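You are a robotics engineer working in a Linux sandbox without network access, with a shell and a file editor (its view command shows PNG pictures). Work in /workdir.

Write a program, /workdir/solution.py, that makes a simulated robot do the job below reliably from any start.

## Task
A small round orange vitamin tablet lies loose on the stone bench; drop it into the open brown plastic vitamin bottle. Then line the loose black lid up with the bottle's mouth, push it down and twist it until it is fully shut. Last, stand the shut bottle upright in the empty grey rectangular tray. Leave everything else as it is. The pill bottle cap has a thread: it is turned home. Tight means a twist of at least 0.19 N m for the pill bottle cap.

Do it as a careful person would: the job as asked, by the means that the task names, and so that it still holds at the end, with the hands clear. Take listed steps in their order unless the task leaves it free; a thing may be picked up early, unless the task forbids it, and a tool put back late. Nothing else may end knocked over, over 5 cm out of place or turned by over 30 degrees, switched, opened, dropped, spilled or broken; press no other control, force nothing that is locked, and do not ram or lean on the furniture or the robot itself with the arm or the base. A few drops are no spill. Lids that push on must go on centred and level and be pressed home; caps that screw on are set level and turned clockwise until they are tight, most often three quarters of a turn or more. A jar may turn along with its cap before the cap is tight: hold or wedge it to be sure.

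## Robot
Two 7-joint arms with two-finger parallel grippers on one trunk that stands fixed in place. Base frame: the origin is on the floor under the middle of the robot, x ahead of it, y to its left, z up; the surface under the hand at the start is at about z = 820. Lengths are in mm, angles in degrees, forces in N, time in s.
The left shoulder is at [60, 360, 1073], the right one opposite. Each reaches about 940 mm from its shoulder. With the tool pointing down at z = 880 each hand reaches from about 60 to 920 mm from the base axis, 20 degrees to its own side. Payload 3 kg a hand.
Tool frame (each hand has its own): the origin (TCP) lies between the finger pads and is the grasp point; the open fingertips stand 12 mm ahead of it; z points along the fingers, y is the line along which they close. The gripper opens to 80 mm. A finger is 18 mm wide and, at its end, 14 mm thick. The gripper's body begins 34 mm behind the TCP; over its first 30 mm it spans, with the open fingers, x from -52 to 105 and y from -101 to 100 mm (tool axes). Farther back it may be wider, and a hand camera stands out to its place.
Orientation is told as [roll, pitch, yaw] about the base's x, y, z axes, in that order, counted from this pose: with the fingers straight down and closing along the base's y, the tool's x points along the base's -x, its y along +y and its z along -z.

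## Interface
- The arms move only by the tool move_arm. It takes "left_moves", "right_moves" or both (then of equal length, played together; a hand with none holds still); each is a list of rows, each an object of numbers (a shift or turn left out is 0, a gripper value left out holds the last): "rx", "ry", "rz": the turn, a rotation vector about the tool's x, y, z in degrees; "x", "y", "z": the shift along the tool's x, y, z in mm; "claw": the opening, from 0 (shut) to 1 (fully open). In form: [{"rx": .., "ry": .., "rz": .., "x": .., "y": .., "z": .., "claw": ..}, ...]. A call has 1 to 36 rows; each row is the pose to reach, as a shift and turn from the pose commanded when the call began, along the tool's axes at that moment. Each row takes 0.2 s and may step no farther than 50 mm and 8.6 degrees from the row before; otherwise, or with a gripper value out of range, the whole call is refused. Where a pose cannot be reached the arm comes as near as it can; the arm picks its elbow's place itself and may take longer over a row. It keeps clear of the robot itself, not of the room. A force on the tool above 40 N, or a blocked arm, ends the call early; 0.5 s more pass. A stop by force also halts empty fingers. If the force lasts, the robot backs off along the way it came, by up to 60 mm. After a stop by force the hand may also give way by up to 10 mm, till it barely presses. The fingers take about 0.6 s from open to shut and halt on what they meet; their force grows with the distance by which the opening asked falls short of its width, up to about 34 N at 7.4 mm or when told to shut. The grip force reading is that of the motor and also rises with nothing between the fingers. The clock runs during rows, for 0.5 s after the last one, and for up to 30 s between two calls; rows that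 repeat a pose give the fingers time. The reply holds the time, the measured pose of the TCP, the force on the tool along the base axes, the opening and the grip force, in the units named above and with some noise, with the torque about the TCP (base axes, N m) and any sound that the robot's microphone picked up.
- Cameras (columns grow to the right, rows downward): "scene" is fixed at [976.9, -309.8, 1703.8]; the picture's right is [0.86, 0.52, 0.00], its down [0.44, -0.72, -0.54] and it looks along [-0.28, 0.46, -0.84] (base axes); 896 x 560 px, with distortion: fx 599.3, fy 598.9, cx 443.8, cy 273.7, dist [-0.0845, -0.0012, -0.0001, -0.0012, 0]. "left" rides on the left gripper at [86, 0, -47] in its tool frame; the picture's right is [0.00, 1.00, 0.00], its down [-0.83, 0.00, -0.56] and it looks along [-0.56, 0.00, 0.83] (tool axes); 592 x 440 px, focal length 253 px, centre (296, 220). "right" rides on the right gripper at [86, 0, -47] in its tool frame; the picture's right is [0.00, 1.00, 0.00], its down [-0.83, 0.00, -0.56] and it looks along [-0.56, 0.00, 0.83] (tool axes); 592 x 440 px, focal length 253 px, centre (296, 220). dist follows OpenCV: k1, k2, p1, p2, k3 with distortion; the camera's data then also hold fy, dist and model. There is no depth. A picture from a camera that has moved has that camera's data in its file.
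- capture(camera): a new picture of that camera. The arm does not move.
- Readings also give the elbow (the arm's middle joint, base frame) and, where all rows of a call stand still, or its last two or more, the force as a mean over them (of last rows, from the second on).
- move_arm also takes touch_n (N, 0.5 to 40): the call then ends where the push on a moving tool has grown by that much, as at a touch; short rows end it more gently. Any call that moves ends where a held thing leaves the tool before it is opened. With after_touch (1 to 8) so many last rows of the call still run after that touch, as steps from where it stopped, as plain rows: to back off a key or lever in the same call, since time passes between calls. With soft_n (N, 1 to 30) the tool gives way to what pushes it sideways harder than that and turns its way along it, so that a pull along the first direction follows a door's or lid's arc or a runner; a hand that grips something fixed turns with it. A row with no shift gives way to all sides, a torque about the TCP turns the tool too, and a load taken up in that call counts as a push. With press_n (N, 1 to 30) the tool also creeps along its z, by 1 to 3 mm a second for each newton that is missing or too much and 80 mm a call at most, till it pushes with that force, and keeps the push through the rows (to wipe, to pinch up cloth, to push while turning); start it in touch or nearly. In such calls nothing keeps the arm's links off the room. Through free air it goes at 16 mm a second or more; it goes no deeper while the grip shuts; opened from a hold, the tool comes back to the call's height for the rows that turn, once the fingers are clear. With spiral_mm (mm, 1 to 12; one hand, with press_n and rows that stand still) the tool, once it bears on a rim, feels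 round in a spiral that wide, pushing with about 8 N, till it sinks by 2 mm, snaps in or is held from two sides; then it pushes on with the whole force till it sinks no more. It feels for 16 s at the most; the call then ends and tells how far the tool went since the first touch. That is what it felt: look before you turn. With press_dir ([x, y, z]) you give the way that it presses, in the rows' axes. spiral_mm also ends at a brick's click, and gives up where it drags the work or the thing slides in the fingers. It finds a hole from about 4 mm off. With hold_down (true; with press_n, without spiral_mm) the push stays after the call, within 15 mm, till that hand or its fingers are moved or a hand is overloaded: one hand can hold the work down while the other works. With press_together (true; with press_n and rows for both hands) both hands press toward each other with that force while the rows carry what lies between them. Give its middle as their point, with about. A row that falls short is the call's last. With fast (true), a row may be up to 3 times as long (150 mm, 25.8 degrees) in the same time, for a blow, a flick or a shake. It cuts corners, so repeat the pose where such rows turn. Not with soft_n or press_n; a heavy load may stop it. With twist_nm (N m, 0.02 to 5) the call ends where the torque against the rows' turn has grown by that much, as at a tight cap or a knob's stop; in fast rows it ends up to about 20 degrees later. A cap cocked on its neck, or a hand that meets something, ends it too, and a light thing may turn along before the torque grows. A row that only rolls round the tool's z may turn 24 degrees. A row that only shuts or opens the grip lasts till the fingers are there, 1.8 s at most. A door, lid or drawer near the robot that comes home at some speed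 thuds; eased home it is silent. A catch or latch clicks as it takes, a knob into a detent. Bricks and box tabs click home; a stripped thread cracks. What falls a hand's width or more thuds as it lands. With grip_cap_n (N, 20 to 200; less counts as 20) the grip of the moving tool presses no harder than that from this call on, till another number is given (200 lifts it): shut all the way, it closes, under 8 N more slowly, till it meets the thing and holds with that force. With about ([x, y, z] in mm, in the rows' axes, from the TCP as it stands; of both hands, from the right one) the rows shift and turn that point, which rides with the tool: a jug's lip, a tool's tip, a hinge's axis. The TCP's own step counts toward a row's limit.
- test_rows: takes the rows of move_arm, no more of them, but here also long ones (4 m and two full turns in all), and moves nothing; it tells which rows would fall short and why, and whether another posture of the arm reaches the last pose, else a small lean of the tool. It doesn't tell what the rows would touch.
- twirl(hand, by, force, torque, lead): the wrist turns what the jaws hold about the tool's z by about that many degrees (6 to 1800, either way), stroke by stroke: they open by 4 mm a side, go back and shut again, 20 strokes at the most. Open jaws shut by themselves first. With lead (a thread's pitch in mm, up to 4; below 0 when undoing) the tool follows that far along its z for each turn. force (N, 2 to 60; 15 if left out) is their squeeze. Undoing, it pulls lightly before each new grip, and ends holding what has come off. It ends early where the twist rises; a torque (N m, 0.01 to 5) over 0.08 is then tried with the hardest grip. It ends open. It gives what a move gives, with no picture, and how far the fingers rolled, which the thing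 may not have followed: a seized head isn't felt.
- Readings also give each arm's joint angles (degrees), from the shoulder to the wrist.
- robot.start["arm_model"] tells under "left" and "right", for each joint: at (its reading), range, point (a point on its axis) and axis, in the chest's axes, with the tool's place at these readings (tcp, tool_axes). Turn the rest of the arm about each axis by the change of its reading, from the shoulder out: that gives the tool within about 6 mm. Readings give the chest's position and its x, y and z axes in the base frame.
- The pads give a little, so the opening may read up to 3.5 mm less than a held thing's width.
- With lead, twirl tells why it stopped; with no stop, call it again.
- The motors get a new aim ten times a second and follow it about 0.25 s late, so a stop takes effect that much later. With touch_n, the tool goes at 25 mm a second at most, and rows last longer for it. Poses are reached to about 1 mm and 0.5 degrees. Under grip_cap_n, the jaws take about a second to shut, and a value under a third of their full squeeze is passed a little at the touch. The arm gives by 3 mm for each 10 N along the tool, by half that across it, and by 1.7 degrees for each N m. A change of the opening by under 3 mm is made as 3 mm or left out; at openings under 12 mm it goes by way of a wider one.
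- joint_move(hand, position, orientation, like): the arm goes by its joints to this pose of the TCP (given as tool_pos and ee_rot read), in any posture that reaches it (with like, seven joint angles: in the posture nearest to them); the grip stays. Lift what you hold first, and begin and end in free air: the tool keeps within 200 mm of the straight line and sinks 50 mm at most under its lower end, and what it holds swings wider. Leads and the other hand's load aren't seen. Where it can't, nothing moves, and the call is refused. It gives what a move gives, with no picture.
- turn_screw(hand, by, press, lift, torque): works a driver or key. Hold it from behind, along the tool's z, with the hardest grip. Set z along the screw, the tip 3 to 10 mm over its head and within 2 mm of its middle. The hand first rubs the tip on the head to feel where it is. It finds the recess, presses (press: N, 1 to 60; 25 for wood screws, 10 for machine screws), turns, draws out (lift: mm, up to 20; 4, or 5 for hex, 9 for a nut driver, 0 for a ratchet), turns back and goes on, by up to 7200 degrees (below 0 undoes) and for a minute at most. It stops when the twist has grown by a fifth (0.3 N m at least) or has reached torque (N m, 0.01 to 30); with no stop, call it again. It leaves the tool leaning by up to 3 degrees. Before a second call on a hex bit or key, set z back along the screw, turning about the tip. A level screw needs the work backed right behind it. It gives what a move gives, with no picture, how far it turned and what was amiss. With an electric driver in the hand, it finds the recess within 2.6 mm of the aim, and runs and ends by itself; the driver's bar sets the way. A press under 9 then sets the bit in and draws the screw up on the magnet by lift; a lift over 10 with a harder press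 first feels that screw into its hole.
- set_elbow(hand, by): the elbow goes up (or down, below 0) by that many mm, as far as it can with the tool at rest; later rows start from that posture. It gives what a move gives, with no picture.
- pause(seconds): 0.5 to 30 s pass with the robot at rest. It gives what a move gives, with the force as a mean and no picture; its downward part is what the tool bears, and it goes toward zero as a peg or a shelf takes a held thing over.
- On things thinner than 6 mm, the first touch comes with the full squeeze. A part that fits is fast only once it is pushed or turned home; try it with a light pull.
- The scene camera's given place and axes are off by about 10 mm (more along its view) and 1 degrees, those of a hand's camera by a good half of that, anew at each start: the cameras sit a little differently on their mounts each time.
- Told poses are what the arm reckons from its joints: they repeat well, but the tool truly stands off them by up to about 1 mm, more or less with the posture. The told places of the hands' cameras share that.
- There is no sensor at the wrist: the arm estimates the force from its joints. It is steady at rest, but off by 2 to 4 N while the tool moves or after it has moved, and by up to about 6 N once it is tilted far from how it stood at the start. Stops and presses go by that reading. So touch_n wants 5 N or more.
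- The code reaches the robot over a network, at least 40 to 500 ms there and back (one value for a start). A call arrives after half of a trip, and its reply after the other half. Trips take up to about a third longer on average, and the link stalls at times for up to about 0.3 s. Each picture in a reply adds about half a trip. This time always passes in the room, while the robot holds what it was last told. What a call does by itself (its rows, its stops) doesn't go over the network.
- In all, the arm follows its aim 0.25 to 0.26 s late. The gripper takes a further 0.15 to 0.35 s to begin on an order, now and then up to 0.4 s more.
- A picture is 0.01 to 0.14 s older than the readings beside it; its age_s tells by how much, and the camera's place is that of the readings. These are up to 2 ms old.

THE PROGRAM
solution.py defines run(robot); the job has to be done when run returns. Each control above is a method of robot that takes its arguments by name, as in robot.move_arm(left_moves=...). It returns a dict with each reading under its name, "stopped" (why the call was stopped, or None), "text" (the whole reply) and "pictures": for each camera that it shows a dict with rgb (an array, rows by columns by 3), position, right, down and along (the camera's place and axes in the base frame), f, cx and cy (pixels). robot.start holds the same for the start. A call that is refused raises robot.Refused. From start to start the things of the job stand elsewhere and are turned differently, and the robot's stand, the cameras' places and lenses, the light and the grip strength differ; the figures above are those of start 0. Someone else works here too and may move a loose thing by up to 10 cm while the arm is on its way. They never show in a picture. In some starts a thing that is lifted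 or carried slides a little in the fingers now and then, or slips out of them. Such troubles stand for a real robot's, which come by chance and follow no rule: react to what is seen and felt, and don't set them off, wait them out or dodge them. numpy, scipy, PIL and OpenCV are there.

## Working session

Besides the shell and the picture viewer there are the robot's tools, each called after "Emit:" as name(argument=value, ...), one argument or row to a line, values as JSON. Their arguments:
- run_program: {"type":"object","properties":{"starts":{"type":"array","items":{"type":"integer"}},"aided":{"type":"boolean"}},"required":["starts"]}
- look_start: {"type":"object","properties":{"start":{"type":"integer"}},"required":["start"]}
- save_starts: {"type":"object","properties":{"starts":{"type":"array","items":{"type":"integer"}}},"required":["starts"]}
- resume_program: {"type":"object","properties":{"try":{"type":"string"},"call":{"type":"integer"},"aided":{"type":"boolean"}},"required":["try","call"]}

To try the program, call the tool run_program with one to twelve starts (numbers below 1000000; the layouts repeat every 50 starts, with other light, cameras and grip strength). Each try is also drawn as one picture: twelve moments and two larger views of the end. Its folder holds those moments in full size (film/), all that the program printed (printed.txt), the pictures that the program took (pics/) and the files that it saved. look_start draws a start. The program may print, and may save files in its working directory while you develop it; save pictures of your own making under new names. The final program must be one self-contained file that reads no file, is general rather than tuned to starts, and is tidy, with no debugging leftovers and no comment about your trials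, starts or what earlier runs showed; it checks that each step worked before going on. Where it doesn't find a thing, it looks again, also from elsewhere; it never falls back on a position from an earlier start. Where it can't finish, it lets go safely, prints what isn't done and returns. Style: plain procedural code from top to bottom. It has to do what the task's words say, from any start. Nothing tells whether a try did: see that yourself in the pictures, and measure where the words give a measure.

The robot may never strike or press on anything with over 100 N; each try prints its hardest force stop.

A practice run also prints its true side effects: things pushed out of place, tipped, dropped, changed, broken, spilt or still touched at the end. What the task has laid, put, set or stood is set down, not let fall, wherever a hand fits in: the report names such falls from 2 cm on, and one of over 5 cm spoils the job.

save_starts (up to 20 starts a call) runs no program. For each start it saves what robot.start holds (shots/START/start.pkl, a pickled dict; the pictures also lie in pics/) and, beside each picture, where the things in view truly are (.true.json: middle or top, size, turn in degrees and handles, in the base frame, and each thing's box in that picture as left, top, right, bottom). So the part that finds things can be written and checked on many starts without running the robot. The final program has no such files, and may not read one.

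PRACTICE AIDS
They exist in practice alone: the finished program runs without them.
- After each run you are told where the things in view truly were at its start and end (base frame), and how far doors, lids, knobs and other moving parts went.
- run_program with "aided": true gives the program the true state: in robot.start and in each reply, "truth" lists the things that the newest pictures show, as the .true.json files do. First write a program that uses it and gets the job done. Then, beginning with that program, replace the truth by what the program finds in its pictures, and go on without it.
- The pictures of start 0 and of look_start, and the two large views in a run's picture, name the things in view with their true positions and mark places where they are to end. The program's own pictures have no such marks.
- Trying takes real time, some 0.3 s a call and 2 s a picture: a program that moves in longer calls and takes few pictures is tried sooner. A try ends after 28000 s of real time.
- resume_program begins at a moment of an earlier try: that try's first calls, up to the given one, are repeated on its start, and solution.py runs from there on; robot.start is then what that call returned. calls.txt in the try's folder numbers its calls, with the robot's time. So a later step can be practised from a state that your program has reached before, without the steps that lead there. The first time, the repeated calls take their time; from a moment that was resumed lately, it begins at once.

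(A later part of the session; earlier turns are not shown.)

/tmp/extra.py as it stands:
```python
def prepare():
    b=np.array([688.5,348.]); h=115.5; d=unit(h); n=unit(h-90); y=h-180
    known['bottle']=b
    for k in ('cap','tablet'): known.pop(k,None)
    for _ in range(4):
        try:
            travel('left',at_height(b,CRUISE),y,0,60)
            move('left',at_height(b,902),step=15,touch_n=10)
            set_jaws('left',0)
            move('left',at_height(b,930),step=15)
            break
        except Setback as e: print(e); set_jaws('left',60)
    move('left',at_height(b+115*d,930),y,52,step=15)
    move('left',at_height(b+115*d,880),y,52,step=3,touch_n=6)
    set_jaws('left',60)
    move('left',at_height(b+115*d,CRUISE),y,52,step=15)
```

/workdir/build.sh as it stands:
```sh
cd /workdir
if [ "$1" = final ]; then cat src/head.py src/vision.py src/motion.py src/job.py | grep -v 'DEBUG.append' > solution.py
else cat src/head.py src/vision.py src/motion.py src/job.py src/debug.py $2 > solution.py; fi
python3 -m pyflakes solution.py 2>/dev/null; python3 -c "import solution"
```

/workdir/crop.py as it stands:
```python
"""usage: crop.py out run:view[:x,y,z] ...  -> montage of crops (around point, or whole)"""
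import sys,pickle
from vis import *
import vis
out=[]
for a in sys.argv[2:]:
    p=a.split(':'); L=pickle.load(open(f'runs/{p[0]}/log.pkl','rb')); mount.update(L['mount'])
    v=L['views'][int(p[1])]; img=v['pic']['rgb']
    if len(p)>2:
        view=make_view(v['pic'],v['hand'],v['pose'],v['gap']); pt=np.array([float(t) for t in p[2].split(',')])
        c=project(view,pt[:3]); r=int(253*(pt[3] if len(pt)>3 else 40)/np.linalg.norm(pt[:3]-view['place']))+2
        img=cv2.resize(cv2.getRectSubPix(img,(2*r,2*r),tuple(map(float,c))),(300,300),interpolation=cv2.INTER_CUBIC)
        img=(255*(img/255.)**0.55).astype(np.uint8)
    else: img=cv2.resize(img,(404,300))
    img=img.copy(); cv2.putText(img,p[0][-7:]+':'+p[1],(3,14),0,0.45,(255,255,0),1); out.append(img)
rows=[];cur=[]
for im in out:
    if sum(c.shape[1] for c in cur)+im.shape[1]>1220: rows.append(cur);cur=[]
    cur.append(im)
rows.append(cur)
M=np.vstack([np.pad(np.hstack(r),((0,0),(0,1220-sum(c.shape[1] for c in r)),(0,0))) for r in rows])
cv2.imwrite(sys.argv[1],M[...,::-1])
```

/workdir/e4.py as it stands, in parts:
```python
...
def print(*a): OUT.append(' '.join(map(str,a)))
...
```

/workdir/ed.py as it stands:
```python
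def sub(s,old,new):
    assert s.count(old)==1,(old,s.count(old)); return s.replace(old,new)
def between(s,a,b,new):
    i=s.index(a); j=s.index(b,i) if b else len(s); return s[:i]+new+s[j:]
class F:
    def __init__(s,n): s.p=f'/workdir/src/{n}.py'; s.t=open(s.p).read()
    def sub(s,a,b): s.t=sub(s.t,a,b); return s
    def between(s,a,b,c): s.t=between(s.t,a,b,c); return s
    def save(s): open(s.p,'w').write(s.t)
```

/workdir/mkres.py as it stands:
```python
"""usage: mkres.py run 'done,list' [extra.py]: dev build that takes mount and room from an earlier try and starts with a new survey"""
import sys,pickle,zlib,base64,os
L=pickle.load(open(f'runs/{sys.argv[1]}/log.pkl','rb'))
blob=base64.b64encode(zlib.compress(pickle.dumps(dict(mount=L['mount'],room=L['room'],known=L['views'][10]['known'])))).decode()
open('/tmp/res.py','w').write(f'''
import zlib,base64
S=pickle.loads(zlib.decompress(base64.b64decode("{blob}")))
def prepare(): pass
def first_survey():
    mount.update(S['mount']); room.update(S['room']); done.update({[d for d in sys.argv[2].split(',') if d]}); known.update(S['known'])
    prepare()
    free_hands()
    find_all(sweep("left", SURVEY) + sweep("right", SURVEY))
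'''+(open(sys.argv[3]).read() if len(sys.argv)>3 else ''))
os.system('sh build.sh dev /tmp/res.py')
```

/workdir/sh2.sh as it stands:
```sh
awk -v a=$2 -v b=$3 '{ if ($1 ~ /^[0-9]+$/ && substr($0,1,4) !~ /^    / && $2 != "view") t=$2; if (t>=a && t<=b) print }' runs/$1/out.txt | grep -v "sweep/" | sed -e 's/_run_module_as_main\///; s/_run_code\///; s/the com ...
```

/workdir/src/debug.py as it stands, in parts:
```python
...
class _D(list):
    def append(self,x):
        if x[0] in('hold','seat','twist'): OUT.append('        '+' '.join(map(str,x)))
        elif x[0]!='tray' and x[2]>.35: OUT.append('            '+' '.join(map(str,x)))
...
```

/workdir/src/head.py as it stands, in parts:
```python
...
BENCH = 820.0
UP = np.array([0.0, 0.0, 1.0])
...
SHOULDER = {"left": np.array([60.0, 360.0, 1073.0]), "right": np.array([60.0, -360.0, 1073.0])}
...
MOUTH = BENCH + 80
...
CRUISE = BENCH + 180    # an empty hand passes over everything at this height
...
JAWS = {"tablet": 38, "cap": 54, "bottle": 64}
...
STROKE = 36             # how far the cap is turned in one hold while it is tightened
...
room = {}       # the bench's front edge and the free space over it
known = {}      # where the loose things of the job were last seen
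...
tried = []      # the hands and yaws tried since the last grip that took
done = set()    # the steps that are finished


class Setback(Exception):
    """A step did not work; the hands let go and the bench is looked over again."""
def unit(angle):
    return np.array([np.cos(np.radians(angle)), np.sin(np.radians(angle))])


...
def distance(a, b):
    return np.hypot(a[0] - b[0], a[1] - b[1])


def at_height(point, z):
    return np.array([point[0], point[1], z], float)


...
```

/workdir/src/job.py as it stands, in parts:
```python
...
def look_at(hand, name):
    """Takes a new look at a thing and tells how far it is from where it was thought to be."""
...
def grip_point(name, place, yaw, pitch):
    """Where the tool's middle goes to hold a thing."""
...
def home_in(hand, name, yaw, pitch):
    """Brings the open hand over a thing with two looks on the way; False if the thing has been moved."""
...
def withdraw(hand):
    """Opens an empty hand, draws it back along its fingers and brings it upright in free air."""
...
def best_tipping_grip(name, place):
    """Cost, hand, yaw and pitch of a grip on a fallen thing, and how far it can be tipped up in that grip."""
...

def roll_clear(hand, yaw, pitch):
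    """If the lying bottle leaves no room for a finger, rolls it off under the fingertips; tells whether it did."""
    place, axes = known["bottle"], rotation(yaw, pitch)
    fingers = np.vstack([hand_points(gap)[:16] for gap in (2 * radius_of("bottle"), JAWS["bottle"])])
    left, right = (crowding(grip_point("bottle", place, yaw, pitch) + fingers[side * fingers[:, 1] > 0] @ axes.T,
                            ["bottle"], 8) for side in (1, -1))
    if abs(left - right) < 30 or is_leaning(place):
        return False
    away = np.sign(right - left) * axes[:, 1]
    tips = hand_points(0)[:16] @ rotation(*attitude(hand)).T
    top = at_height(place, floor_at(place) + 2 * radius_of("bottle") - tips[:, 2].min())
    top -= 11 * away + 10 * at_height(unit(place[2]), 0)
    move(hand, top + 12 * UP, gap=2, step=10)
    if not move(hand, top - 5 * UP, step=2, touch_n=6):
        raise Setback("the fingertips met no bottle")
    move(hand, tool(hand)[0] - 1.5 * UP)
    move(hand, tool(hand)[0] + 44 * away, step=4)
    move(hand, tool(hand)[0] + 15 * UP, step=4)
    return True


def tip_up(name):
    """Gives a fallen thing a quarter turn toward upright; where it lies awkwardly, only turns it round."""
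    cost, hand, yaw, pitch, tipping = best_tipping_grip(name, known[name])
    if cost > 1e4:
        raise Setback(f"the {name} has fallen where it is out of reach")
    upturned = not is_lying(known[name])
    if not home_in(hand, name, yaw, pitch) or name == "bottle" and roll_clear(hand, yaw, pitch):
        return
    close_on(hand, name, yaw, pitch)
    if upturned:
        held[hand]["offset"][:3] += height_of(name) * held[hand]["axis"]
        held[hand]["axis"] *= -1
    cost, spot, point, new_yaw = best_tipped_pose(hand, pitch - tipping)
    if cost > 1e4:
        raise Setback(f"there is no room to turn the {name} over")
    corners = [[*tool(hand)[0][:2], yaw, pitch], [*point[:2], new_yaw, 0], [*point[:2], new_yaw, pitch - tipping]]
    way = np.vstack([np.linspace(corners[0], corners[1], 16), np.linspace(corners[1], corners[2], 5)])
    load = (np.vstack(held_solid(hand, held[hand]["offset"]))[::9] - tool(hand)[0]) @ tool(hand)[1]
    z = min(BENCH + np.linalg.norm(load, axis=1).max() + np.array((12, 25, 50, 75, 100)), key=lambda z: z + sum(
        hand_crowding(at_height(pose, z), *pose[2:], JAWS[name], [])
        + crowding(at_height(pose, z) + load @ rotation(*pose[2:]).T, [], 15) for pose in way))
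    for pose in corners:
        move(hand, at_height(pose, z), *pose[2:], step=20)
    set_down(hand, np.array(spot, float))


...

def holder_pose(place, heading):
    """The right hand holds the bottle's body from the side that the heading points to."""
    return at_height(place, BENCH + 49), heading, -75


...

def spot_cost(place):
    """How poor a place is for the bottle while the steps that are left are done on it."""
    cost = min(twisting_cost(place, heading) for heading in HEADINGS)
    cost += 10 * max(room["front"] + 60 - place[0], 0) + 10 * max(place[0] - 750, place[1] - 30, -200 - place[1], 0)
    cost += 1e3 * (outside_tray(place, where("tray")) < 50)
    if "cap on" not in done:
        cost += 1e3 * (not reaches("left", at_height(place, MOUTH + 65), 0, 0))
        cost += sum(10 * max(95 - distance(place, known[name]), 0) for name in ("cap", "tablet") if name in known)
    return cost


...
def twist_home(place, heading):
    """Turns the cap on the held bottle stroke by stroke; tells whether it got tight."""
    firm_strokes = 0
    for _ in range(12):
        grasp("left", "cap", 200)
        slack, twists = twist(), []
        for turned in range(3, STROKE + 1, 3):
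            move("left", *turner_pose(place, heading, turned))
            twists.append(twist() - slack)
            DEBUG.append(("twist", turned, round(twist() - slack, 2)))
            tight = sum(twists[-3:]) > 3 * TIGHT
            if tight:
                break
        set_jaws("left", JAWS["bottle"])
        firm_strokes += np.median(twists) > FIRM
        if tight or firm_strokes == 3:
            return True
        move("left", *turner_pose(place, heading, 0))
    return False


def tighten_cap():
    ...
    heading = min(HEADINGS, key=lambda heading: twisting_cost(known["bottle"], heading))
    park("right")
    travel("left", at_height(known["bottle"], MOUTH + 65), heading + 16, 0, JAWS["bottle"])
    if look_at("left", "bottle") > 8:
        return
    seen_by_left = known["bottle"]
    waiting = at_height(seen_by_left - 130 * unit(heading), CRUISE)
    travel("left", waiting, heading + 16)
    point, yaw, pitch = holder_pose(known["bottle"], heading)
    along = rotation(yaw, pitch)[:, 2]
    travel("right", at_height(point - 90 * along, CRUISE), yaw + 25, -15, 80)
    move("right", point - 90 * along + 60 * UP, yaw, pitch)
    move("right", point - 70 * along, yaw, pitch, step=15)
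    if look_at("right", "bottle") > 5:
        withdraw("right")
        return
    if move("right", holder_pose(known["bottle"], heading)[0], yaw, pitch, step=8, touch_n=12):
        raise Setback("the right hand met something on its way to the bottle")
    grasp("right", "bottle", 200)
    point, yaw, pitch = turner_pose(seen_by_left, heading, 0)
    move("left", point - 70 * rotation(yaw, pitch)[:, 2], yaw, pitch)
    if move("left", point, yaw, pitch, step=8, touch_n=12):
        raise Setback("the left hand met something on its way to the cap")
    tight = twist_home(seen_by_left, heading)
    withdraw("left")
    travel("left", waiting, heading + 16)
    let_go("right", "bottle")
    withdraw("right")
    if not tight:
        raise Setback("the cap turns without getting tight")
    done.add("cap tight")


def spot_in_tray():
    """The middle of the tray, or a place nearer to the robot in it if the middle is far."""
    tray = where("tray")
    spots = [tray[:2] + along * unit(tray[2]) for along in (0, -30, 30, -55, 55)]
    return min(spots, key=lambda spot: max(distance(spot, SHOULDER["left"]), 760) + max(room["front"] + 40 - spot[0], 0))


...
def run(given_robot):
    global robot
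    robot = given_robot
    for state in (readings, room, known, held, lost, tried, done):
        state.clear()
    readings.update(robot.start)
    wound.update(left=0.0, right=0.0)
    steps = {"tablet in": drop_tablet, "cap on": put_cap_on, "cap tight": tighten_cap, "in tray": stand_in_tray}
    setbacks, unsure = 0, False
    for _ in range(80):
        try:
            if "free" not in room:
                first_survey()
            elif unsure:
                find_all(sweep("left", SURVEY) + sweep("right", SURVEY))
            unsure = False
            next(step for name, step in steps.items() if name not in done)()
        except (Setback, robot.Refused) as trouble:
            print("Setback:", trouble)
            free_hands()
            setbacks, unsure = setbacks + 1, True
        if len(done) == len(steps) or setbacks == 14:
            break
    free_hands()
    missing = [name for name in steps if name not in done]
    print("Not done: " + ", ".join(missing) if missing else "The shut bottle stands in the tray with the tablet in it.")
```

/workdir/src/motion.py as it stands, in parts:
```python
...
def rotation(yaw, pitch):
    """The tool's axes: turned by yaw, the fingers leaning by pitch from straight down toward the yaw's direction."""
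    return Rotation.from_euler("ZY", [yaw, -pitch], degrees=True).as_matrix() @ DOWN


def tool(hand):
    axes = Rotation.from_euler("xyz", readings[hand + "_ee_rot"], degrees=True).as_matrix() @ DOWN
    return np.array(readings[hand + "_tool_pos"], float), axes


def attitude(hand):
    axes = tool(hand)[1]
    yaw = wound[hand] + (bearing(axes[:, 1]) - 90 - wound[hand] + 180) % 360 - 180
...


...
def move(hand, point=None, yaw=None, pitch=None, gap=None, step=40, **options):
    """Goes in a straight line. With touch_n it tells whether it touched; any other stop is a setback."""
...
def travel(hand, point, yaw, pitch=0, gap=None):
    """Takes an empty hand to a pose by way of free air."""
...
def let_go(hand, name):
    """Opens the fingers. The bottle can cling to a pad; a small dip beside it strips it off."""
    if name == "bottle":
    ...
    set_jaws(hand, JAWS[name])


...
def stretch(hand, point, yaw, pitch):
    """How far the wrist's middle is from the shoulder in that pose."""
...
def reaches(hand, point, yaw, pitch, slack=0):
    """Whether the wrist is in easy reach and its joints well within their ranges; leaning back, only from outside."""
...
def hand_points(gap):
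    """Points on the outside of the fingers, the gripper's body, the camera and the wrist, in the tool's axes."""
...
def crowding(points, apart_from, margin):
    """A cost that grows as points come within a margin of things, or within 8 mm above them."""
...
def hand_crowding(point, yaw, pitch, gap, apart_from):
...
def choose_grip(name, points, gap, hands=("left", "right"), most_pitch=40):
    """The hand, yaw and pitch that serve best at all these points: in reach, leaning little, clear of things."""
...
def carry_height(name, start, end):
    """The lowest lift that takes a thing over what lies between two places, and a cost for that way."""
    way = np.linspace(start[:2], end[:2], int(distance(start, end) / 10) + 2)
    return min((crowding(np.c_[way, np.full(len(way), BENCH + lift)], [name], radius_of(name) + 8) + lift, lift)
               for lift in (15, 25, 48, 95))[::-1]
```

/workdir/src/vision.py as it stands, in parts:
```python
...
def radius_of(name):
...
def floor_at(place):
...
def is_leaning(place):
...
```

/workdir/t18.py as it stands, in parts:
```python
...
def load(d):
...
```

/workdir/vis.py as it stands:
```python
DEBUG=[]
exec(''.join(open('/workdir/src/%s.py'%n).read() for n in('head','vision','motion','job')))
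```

```bash
cd /workdir && cat > /tmp/e.py <<'E'
import sys; sys.path.insert(0,'/workdir')
from ed import *
h=F('head')
h.sub('''done = set()    # the steps that are finished
''','''twisted = []    # the places and headings at which tightening the cap has been tried
done = set()    # the steps that are finished
''').save()
m=F('motion')
m.sub('''    way = np.linspace(start[:2], end[:2], int(distance(start, end) / 10) + 2)
    return min((crowding(np.c_[way, np.full(len(way), BENCH + lift)], [name], radius_of(name) + 8) + lift, lift)
               for lift in (15, 25, 48, 95))[::-1]
''','''    way = np.linspace(start[:2], end[:2], int(distance(start, end) / 10) + 2)
    # Should it slip, a bottle held by its cap has to drop clear of the fingertips, or they sweep it over.
    lifts = (25, 48, 95) if "cap on" in done else (15, 25, 48, 95)
    return min((crowding(np.c_[way, np.full(len(way), BENCH + lift)], [name], radius_of(name) + 8) + lift, lift)
               for lift in lifts)[::-1]
''').save()
j=F('job')
j.between('def roll_clear(','    upturned = not is_lying','''def roll_bottle(hand, way):
    """Rolls the lying bottle a little to the side that the way points to, under the shut fingertips."""
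    place = known["bottle"]
    across = at_height(unit(place[2] + 90), 0)
    across *= np.sign(across @ way)
    tips = hand_points(0)[:16] @ rotation(*attitude(hand)).T
    top = at_height(place[:2] - 10 * unit(place[2]), floor_at(place) + 2 * radius_of("bottle")) - 11 * across
    top -= tips[tips[:, 2] < tips[:, 2].min() + 1].mean(0)
    move(hand, top + 12 * UP, gap=2, step=10)
    if not move(hand, top - 9 * UP, step=2, touch_n=6):
        raise Setback("the fingertips met no bottle")
    move(hand, tool(hand)[0] - 1.5 * UP)
    move(hand, tool(hand)[0] + 44 * across, step=4)
    move(hand, tool(hand)[0] + 15 * UP, step=4)


def roll_clear(hand, yaw, pitch):
    """If the lying bottle leaves no room for a finger, rolls it off; tells whether it did."""
    place, axes = known["bottle"], rotation(yaw, pitch)
    fingers = np.vstack([hand_points(gap)[:16] for gap in (2 * radius_of("bottle"), JAWS["bottle"])])
    left, right = (crowding(grip_point("bottle", place, yaw, pitch) + fingers[side * fingers[:, 1] > 0] @ axes.T,
                            ["bottle"], 8) for side in (1, -1))
    if abs(left - right) < 30 or is_leaning(place):
        return False
    roll_bottle(hand, (right - left) * axes[:, 1])
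    return True


def roll_nearer():
    """Fetches a bottle that lies too far off to be gripped."""
    grip = choose_grip("bottle", [grip_point("bottle", known["bottle"], 0, 0) + 34 * UP], 0)
    if grip is None or is_leaning(known["bottle"]):
        raise Setback("the bottle has fallen where it is out of reach")
    hand, yaw, pitch = grip
    if home_in(hand, "bottle", yaw, pitch):
        roll_bottle(hand, SHOULDER[hand] - tool(hand)[0])
        tried.clear()


def tip_up(name):
    """Gives a fallen thing a quarter turn toward upright; where it lies awkwardly, only turns it round."""
    cost, hand, yaw, pitch, tipping = best_tipping_grip(name, known[name])
    if cost > 1e4 and name == "bottle":
        roll_nearer()
        return
    if cost > 1e4:
        raise Setback(f"the {name} has fallen where it is out of reach")
''')
j.between('def holder_pose(','def spot_cost(','''def holder_way(place, heading):
    """The right hand's poses as it comes down and in to hold the bottle's body, from where the heading points."""
    point, along = at_height(place, BENCH + 49), rotation(heading, -75)[:, 2]
    return [(at_height(point - 90 * along, CRUISE), heading + 25, -15), (point - 90 * along + 60 * UP, heading, -75),
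            (point - 70 * along, heading, -75), (point, heading, -75)]


def turner_pose(place, heading, turned):
    """The left hand holds the cap from the far side and swings round the bottle's axis."""
    return at_height(place, BENCH + 85), heading + 16 - turned, 60


def twisting_cost(place, heading):
    """How crowded and how stretched the hands would be, and whether this has failed before."""
    holder = holder_way(place, heading)
    turner = [turner_pose(place, heading, turned) for turned in (0, STROKE)]
    cost = sum(hand_crowding(point - back * rotation(yaw, pitch)[:, 2], yaw, pitch, 60, ["bottle", "cap", "tablet"])
               for point, yaw, pitch in holder[-1:] + turner for back in (0, 35))
    cost += 20 * max(stretch("right", *holder[0]) - 700, stretch("left", *turner[-1]) - 700, 0)
    cost += 70 * sum(distance(place, spot) < 40 and heading == used for spot, used in twisted)
    return cost + abs(heading + 90)


''')
j.sub('''    if "cap on" not in done:
        cost += 1e3 * (not reaches("left", at_height(place, MOUTH + 65), 0, 0))
        cost += sum(10 * max(95 - distance(place, known[name]), 0) for name in ("cap", "tablet") if name in known)
    return cost
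''','''    cost += 1e3 * (not reaches("left", at_height(place, MOUTH + 65), 0, 0, 10 * ("cap on" in done)))
    return cost + sum(10 * max(95 - distance(place, known[name]), 0) for name in ("cap", "tablet") if name in known)
''')
j.sub('''            move("left", *turner_pose(place, heading, turned))
''','''            move("left", None, *turner_pose(place, heading, turned)[1:])
''')
j.between('''    point, yaw, pitch = holder_pose(known["bottle"], heading)''','''        raise Setback("the right hand met''','''    twisted.append((seen_by_left, heading))
    above, leaning, near, _ = holder_way(seen_by_left, heading)
    travel("right", *above, 80)
    move("right", *leaning)
    move("right", *near, step=15)
    if look_at("right", "bottle") > 5:
        withdraw("right")
        return
    if move("right", *holder_way(known["bottle"], heading)[-1], step=8, touch_n=12):
''')
j.between('''    tight = twist_home(seen_by_left, heading)''','''

def spot_in_tray''','''    if not twist_home(seen_by_left, heading):
        raise Setback("the cap turns without getting tight")
    done.add("cap tight")
    withdraw("left")
    travel("left", waiting, heading + 16)
    let_go("right", "bottle")
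    withdraw("right")
''')
j.sub("(readings, room, known, held, lost, tried, done)","(readings, room, known, held, lost, tried, twisted, done)")
j.save()
E
python3 /tmp/e.py && python3 mkres.py 035_start164 "tablet in,cap on,cap tight" && grep -n "" runs/035_start164/calls.txt | sed -n 140,148p | cut -c1-150
```

```text
140:140 232.6 s move_arm
141:141 234.1 s move_arm
142:142 235.6 s move_arm
143:143 236.9 s move_arm
144:144 239.9 s move_arm
145:145 241.6 s move_arm
146:146 241.7 s capture
147:147 244.5 s move_arm
148:148 244.7 s capture
```

Emit:
resume_program(
  try="035_start164",
  call=144,
)

```text
start 164: the program ran to its end; ended at 435 s after 113 calls; force stops 0; side effects: none; picture: runs/036_start164/film.png
truly, at the start (base frame, mm): chewable tablet middle [642.0, -53.0, 823.0], turned 6.0 degrees; pill bottle middle [803.0, -225.0, 860.0], turned -43.0 degrees; unit2 drawer3 in tray top [724.0, 367.0, 824.0], turned -55.0 degrees; pill bottle cap middle [730.0, 80.0, 828.0], turned 90.0 degrees; drawer tray middle [724.0, 367.0, 837.0], turned -55.0 degrees
truly, at the end (base frame, mm): pill bottle middle [724.0, 366.0, 864.0], turned -118.0 degrees; unit2 drawer3 in tray top [724.0, 367.0, 824.0], turned -55.0 degrees; pill bottle cap middle [724.0, 366.0, 899.0], turned -143.0 degrees; drawer tray middle [724.0, 367.0, 837.0], turned -55.0 degrees
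truly, parts that move: face care drawer slides from 0 (shut) to 390 (open) mm: 0 at the start, 0 to 0 on the way, 0 at the end; cosmetics fridge door turns from 0 (shut) to 110 (open) degrees: 0 at the start, 0 to 0 on the way, 0 at the end; lipstick drawer slides from 0 (shut) to 390 (open) mm: 0 at the start, 0 to 0 on the way, 0 at the end; hand care drawer slides from 0 (shut) to 390 (open) mm: 0 at the start, 0 to 0 on the way, 0 at the end; steamer switch turns from -10 (shut) to 10 (open) degrees: -10 at the start, -10 to -10 on the way, -10 at the end; steamer lid turns from 0 (shut) to 105 (open) degrees: -0 at the start, -0 to -0 on the way, -0 at the end; wax heat dial turns from 0 (shut) to 160 (open) degrees: 0 at the start, 0 to 0 on the way, 0 at the end; foot care drawer slides from 0 (shut) to 390 (open) mm: 0 at the start, 0 to 0 on the way, 0 at the end
312 Setback: the fingers met something before they reached the bottle
435 The shut bottle stands in the tray with the tablet in it.
```

```bash
cd /workdir && sh sh2.sh 036_start164 270 400 190 | grep -v "^            " | head -90
```

```text
 21 view 9 right
        find tray in 10 -> [724.  368.   34.5]
        find bottle in 10 -> [829.1  84.8  83.7]
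 22  277.8 home_in/park/travel r [480.1, -380.3, 1118.2] [0. 0.] w79.9 g0.1 q[  9 -25 -10 137  -5  68   1] 
 23  281.2 roll_nearer/home_in/travel l [815.6, 99.9, 1000.3] [-19.   8.] w63.8 g0.1 q[14 49  9 57 -8 66  3] 
 24  282.5 roll_nearer/home_in/travel l [815.3, 100.1, 953.0] [-19.   8.] w63.8 g0.0 q[14 50  9 62 -8 60  3] 
 25 view 10 left
        find bottle in 1 -> [829.2  85.1  83.4]
 26  284.5 roll_nearer/home_in/travel l [822.7, 98.3, 898.6] [-19.   8.] w63.8 g0.0 q[14 56  8 60 -8 57  3] 
 27 view 11 left
        find bottle in 1 -> [830.2  85.1  85. ]
 28  286.9 tip_up/roll_nearer/roll_bottle l [844.6, 74.6, 889.9] [-19.   8.] w1.3 g0.1 q[18 74  8 29 -8 70  3] ['left hand out of reach, approached as far as the arm can: row 4 (row 4: the a
 29  291.5 tip_up/roll_nearer/roll_bottle l [845.2, 73.4, 875.4] [-19.   8.] w1.3 g0.0 q[19 76  4 27 -4 69  2] ["stopped in row 13 (left hand): the force on the tool changed by as much as wa
 30  292.6 tip_up/roll_nearer/roll_bottle l [845.4, 73.3, 875.1] [-19.   8.] w1.3 g0.2 q[19 78  4 23 -4 71  2] 
 31  295.8 tip_up/roll_nearer/roll_bottle l [801.4, 77.5, 874.8] [-19.   8.] w1.4 g0.1 q[18 54  5 66 -6 51  4] 
 32  297.5 tip_up/roll_nearer/roll_bottle l [801.6, 76.9, 888.5] [-19.   8.] w1.3 g0.0 q[18 53  5 66 -5 52  4] 
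 33  299.3 roll_nearer/home_in/travel l [816.3, 100.3, 952.9] [-19.   8.] w64.3 g0.1 q[16 50  5 61 -4 60  2] 
 34 view 12 left
        find bottle in 1 -> [807.8  86.8  83.8]
 35  301.5 tip_up/home_in/travel l [816.3, 100.6, 999.5] [-19.   8.] w64.3 g0.0 q[16 49  5 58 -4 66  2] 
 36  304.6 tip_up/home_in/travel l [811.8, 119.7, 1000.5] [-96.  12.] w64.3 g0.1 q[  5  55  22  49  -6  77 -78] 
 37  305.9 tip_up/home_in/travel l [811.4, 120.7, 951.0] [-96.  12.] w64.3 g0.1 q[  3  55  22  56  -6  69 -78] 
 38 view 13 left
        find bottle in 1 -> [807.6  86.5 443.1]
 39  308.1 tip_up/home_in/travel l [810.3, 108.2, 897.2] [-97.  12.] w64.3 g0.1 q[  5  59  21  56  -7  65 -78] 
 40 view 14 left
        find bottle in 1 -> [807.8  85.8 442.8]
 41  309.8 stand_in_tray/tip_up/close_on l [809.7, 104.4, 878.4] [-96.  14.] w64.3 g0.0 q[  4  60  22  57  -6  62 -79] 
 42  312.0 stand_in_tray/tip_up/close_on l [810.8, 98.6, 854.8] [-96.  14.] w64.3 g0.0 q[  5  63  22  56  -6  60 -79] ["stopped in row 5 (left hand): the force on the tool changed by as much
>>> Setback: the fingers met something before they reached the bottle
 43  313.4 free_hands/withdraw/back_off l [811.0, 110.4, 898.4] [-96.  14.] w64.3 g0.0 q[  3  59  22  57  -5  64 -79] 
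 44  314.8 free_hands/withdraw l [810.7, 110.1, 958.3] [-96.  14.] w64.3 g0.0 q[  3  56  23  54  -5  70 -78] 
 45  316.0 free_hands/park/travel l [811.0, 109.8, 1000.4] [-96.  14.] w64.3 g0.0 q[  4  55  23  49  -4  76 -78] 
 46  319.8 free_hands/park/travel l [481.1, 379.9, 1121.4] [-0. -0.] w79.9 g0.0 q[-14 -24  10 136   4  68  -6] 
 48 view 15 left
 50 view 16 left
 52 view 17 left
 54 view 18 left
 56 view 19 left
 59 view 20 right
 61 view 21 right
 63 view 22 right
 65 view 23 right
 67 view 24 right
        find tray in 10 -> [724.  368.   34.5]
        find bottle in 10 -> [807.   86.9 443.6]
 68  357.3 home_in/park/travel r [480.1, -379.7, 1118.8] [0. 0.] w79.9 g0.1 q[  9 -25 -11 137  -5  68   1] 
 69  361.1 tip_up/home_in/travel l [806.5, 113.2, 1001.0] [-97.   8.] w64.0 g0.1 q[  6  54  21  49 -10  77 -76] 
 70  362.4 tip_up/home_in/travel l [809.9, 112.5, 951.6] [-96.   8.] w64.0 g0.1 q[  6  56  21  53 -10  71 -76] 
 71 view 25 left
        find bottle in 1 -> [808.1  86.5 802.7]
 72  364.4 tip_up/home_in/travel l [810.6, 104.1, 900.1] [-97.   8.] w64.0 g0.1 q[  6  60  20  53 -10  67 -76] 
 73 view 26 left
        find bottle in 1 -> [ 807.5   86.  1162.8]
 74  366.2 stand_in_tray/tip_up/close_on l [809.8, 105.1, 877.9] [-96.  14.] w64.0 g0.0 q[  3  61  23  57  -7  62 -78] 
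 75  368.6 stand_in_tray/tip_up/close_on l [809.0, 95.5, 841.3] [-97.  14.] w64.0 g0.0 q[  5  65  22  55  -7  60 -79] 
 76  370.7 close_on/grasp/set_jaws l [809.0, 95.6, 841.1] [-97.  14.] w41.6 g17.9 q[  5  65  22  55  -7  60 -79] 
 77  372.3 stand_in_tray/tip_up l [808.3, 96.5, 887.8] [-96.  14.] w41.6 g18.1 q[  4  60  23  56  -7  63 -78] 
 78  377.9 stand_in_tray/tip_up l [745.1, 66.4, 886.8] [77.  0.] w41.4 g18.3 q[ 33  48 -14  75  12  58  94] 
 79  380.6 stand_in_tray/tip_up l [745.9, 68.1, 887.7] [ 77. -71.] w41.4 g17.9 q[-3 59 18 71 59 74 56] 
 80  381.9 tip_up/set_down/carry l [745.5, 66.8, 880.9] [ 77. -71.] w41.4 g18.4 q[-2 59 18 71 59 74 56] 
 81  384.2 tip_up/set_down/carry l [745.6, 66.9, 872.5] [ 77. -71.] w41.4 g17.6 q[-2 60 18 70 58 73 55] ["stopped in row 8 (left hand): the force on the tool changed by as much as was asked;
 82  385.5 set_down/let_go/set_jaws l [745.6, 66.9, 872.5] [ 77. -71.] w51.5 g0.1 q[-2 60 18 70 58 73 55] 
 83  386.9 tip_up/set_down/let_go l [745.4, 67.1, 867.2] [ 77. -71.] w51.5 g0.0 q[-2 61 18 70 58 74 55] 
 84  388.4 set_down/let_go/set_jaws l [745.4, 67.1, 867.2] [ 77. -71.] w63.6 g0.1 q[-2 61 18 70 58 74 55] 
 85  390.1 set_down/withdraw/back_off l [759.6, 131.7, 890.0] [ 77. -71.] w63.6 g0.0 q[-7 60 16 68 56 80 56] 
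 86  391.4 tip_up/set_down/withdraw l [759.5, 132.2, 951.0] [ 77. -71.] w63.6 g0.0 q[-8 53 17 71 57 81 59] 
 87  394.7 tip_up/set_down/withdraw l [759.9, 132.0, 1008.9] [52. -0.] w63.6 g0.1 q[21 38 -4 72  3 70 69] 
 88  396.9 stand_in_tray/look_into_tray/travel l [653.8, 367.2, 1040.9] [1. 0.] w79.5 g0.0 q[  3   9  -4 111   1  59   0] 
 89 view 27 left
        find tray in 1 -> [724.  368.   34.5]
```

View /workdir/runs/036_start164/film.png

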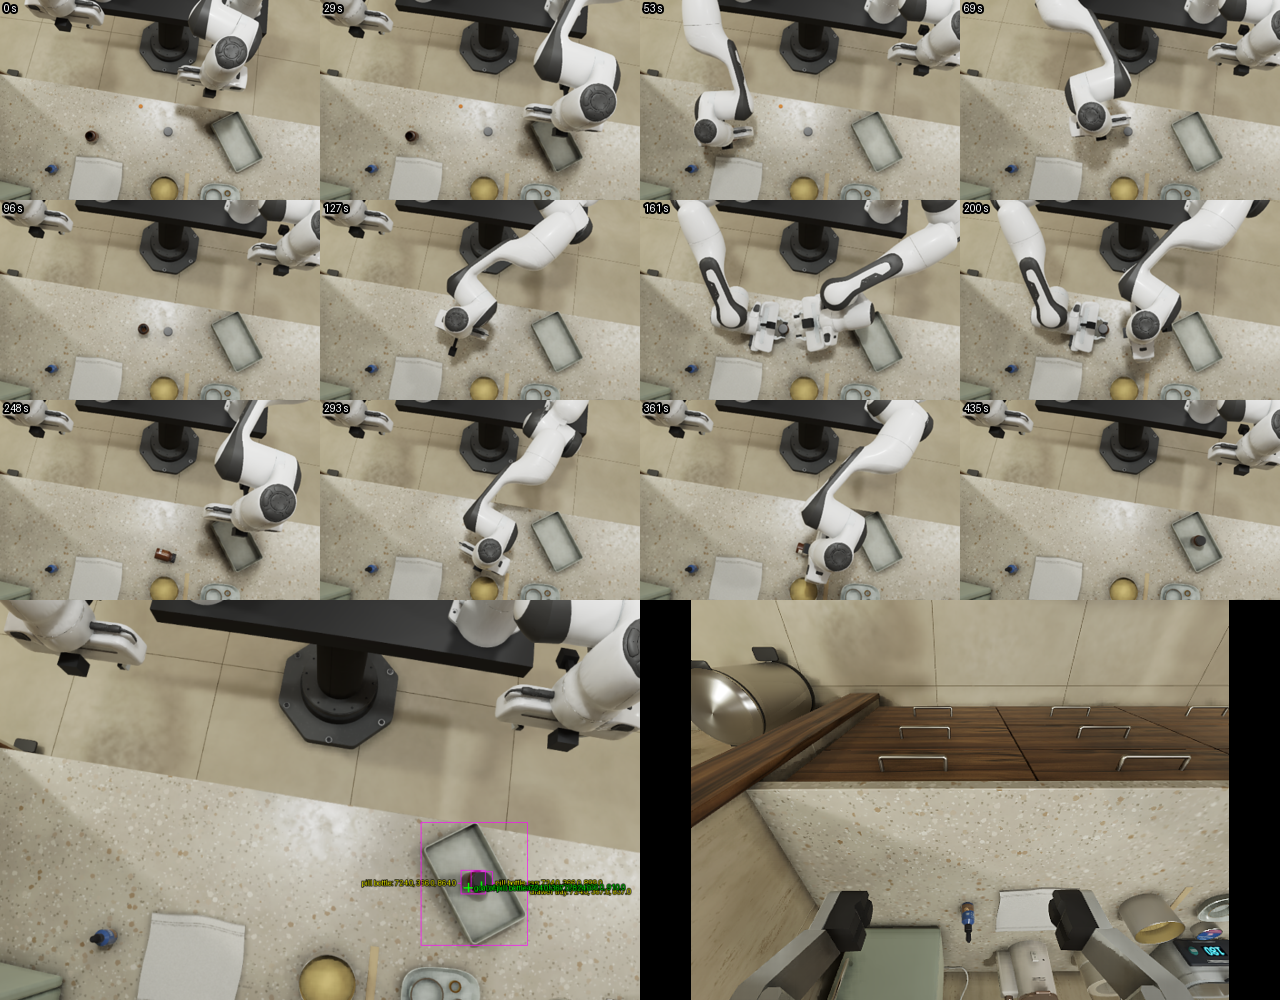

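```bash
cd /workdir && grep -E "^ (28|29|30|31|41|42|75) " runs/036_start164/out.txt | cut -c1-520; python3 crop.py v/a.png 036_start164:14 036_start164:26
```

```text
 28  286.9 tip_up/roll_nearer/roll_bottle l [844.6, 74.6, 889.9] [-19.   8.] F[0.3, -0.7, 1.3] w1.3 g0.1 q[18 74  8 29 -8 70  3] ['left hand out of reach, approached as far as the arm can: row 4 (row 4: the arm is stretched; short by 4.0 mm and 0.0 degrees)']
 29  291.5 tip_up/roll_nearer/roll_bottle l [845.2, 73.4, 875.4] [-19.   8.] F[0.6, -0.4, 1.1] w1.3 g0.0 q[19 76  4 27 -4 69  2] ["stopped in row 13 (left hand): the force on the tool changed by as much as was asked; the commanded pose now lies on the row's line, as far along as the tool got"]
 30  292.6 tip_up/roll_nearer/roll_bottle l [845.4, 73.3, 875.1] [-19.   8.] F[0.7, -0.4, 2.7] w1.3 g0.2 q[19 78  4 23 -4 71  2] 
 31  295.8 tip_up/roll_nearer/roll_bottle l [801.4, 77.5, 874.8] [-19.   8.] F[1.7, 0.2, 4.0] w1.4 g0.1 q[18 54  5 66 -6 51  4] 
 41  309.8 stand_in_tray/tip_up/close_on l [809.7, 104.4, 878.4] [-96.  14.] F[-0.4, -1.9, 0.3] w64.3 g0.0 q[  4  60  22  57  -6  62 -79] 
 42  312.0 stand_in_tray/tip_up/close_on l [810.8, 98.6, 854.8] [-96.  14.] F[0.6, 0.3, -0.2] w64.3 g0.0 q[  5  63  22  56  -6  60 -79] ["stopped in row 5 (left hand): the force on the tool changed by as much as was asked; the commanded pose now lies on the row's line, as far along as the tool got"]
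 75  368.6 stand_in_tray/tip_up/close_on l [809.0, 95.5, 841.3] [-97.  14.] F[0.5, 0.1, 1.4] w64.0 g0.0 q[  5  65  22  55  -7  60 -79] 
```

View /workdir/v/a.png

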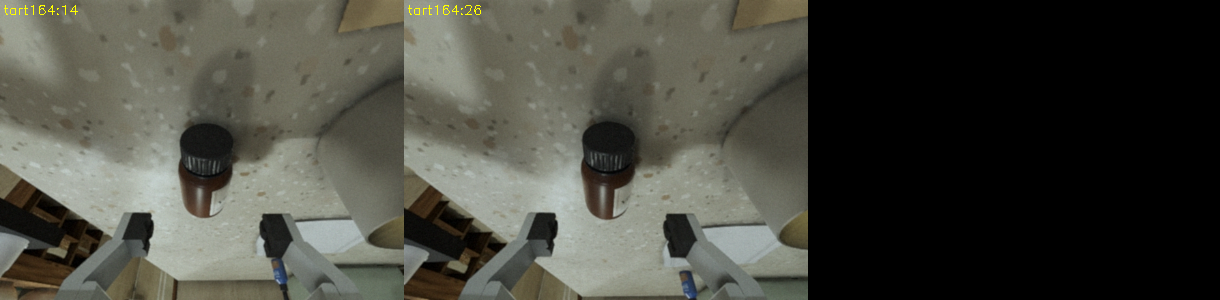

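```bash
cd /workdir && cat vis.py; cat > /tmp/t.py <<'E'
import sys; sys.path.insert(0,'/workdir')
from vis import *
import pickle
L=pickle.load(open('runs/036_start164/log.pkl','rb')); room.update(L['room']); done.update(['cap on']); known['tray']=np.array([724,368,34.5])
for x in (829,808,786,764):
    known['bottle']=np.array([x,86,84.])
    print(x,best_tipping_grip('bottle',known['bottle']))
f=room['free']
i0=int((860-460)/4); j=int((86+700)/4)
for lv in (2,4,6,7,8,9,10): print(lv*10,f[lv,i0:i0+20,j])
E
python3 /tmp/t.py
```

```text
DEBUG=[]
exec(''.join(open('/workdir/src/%s.py'%n).read() for n in('head','vision','motion','job')))
829 (100000.0, 'left', np.float64(-96.0), 4, np.int64(85))
808 (np.float64(44.533418562357426), 'left', np.float64(-96.0), 14, np.int64(85))
786 (np.float64(22.81509696363974), 'left', np.float64(-96.0), 4, np.int64(85))
764 (np.float64(22.643710107893185), 'left', np.float64(-96.0), 4, np.int64(85))
20 [62.7772 58.9572 55.1372 51.3172 47.4972 43.6772 39.8572 36.0372 32.2172
 28.3972 24.5772 20.7572 16.9372 13.1172  9.2972  5.4772  3.82    0.
  0.      0.    ]
40 [62.7772 58.9572 55.1372 51.3172 47.4972 43.6772 39.8572 36.0372 32.2172
 28.3972 24.5772 20.7572 16.9372 13.1172  9.2972  5.4772  3.82    0.
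  0.      0.    ]
60 [62.7772 58.9572 55.1372 51.3172 47.4972 43.6772 39.8572 36.0372 32.2172
 28.3972 24.5772 20.7572 16.9372 13.1172  9.2972  5.4772  3.82    0.
  0.      0.    ]
70 [62.7772 58.9572 55.1372 51.3172 47.4972 43.6772 39.8572 36.0372 32.2172
 28.3972 24.5772 20.7572 16.9372 13.1172  9.2972  5.4772  3.82    0.
  0.      0.    ]
80 [62.7772 58.9572 55.1372 51.3172 47.4972 43.6772 39.8572 36.0372 32.2172
 28.3972 24.5772 20.7572 16.9372 13.1172  9.2972  5.4772  3.82    0.
  0.      0.    ]
90 [62.7772 58.9572 55.1372 51.3172 47.4972 43.6772 39.8572 36.0372 32.2172
 28.3972 24.5772 20.7572 16.9372 13.1172  9.2972  5.4772  3.82    0.
  0.      0.    ]
100 [62.7772 58.9572 55.1372 51.3172 47.4972 43.6772 39.8572 36.0372 32.2172
 28.3972 24.5772 20.7572 16.9372 13.1172  9.2972  5.4772  3.82    0.
  0.      0.    ]
```

```bash
cd /workdir && cat > /tmp/e.py <<'E'
import sys; sys.path.insert(0,'/workdir')
from ed import *
j=F('job')
j.between('def roll_nearer(','def tip_up','''def roll_nearer():
    """Fetches a bottle that lies too far off to be gripped."""
    grip = choose_grip("bottle", [grip_point("bottle", known["bottle"], 0, 0) + [20, 0, 34]], 0)
    if grip is None or is_leaning(known["bottle"]):
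        raise Setback("the bottle has fallen where it is out of reach")
    hand, yaw, pitch = grip
    if home_in(hand, "bottle", yaw, pitch):
        move(hand, None, yaw, pitch)
        roll_bottle(hand, SHOULDER[hand] - tool(hand)[0])
        tried.clear()


''').save()
E
python3 /tmp/e.py && sh build.sh
```

```text
(no output)
```

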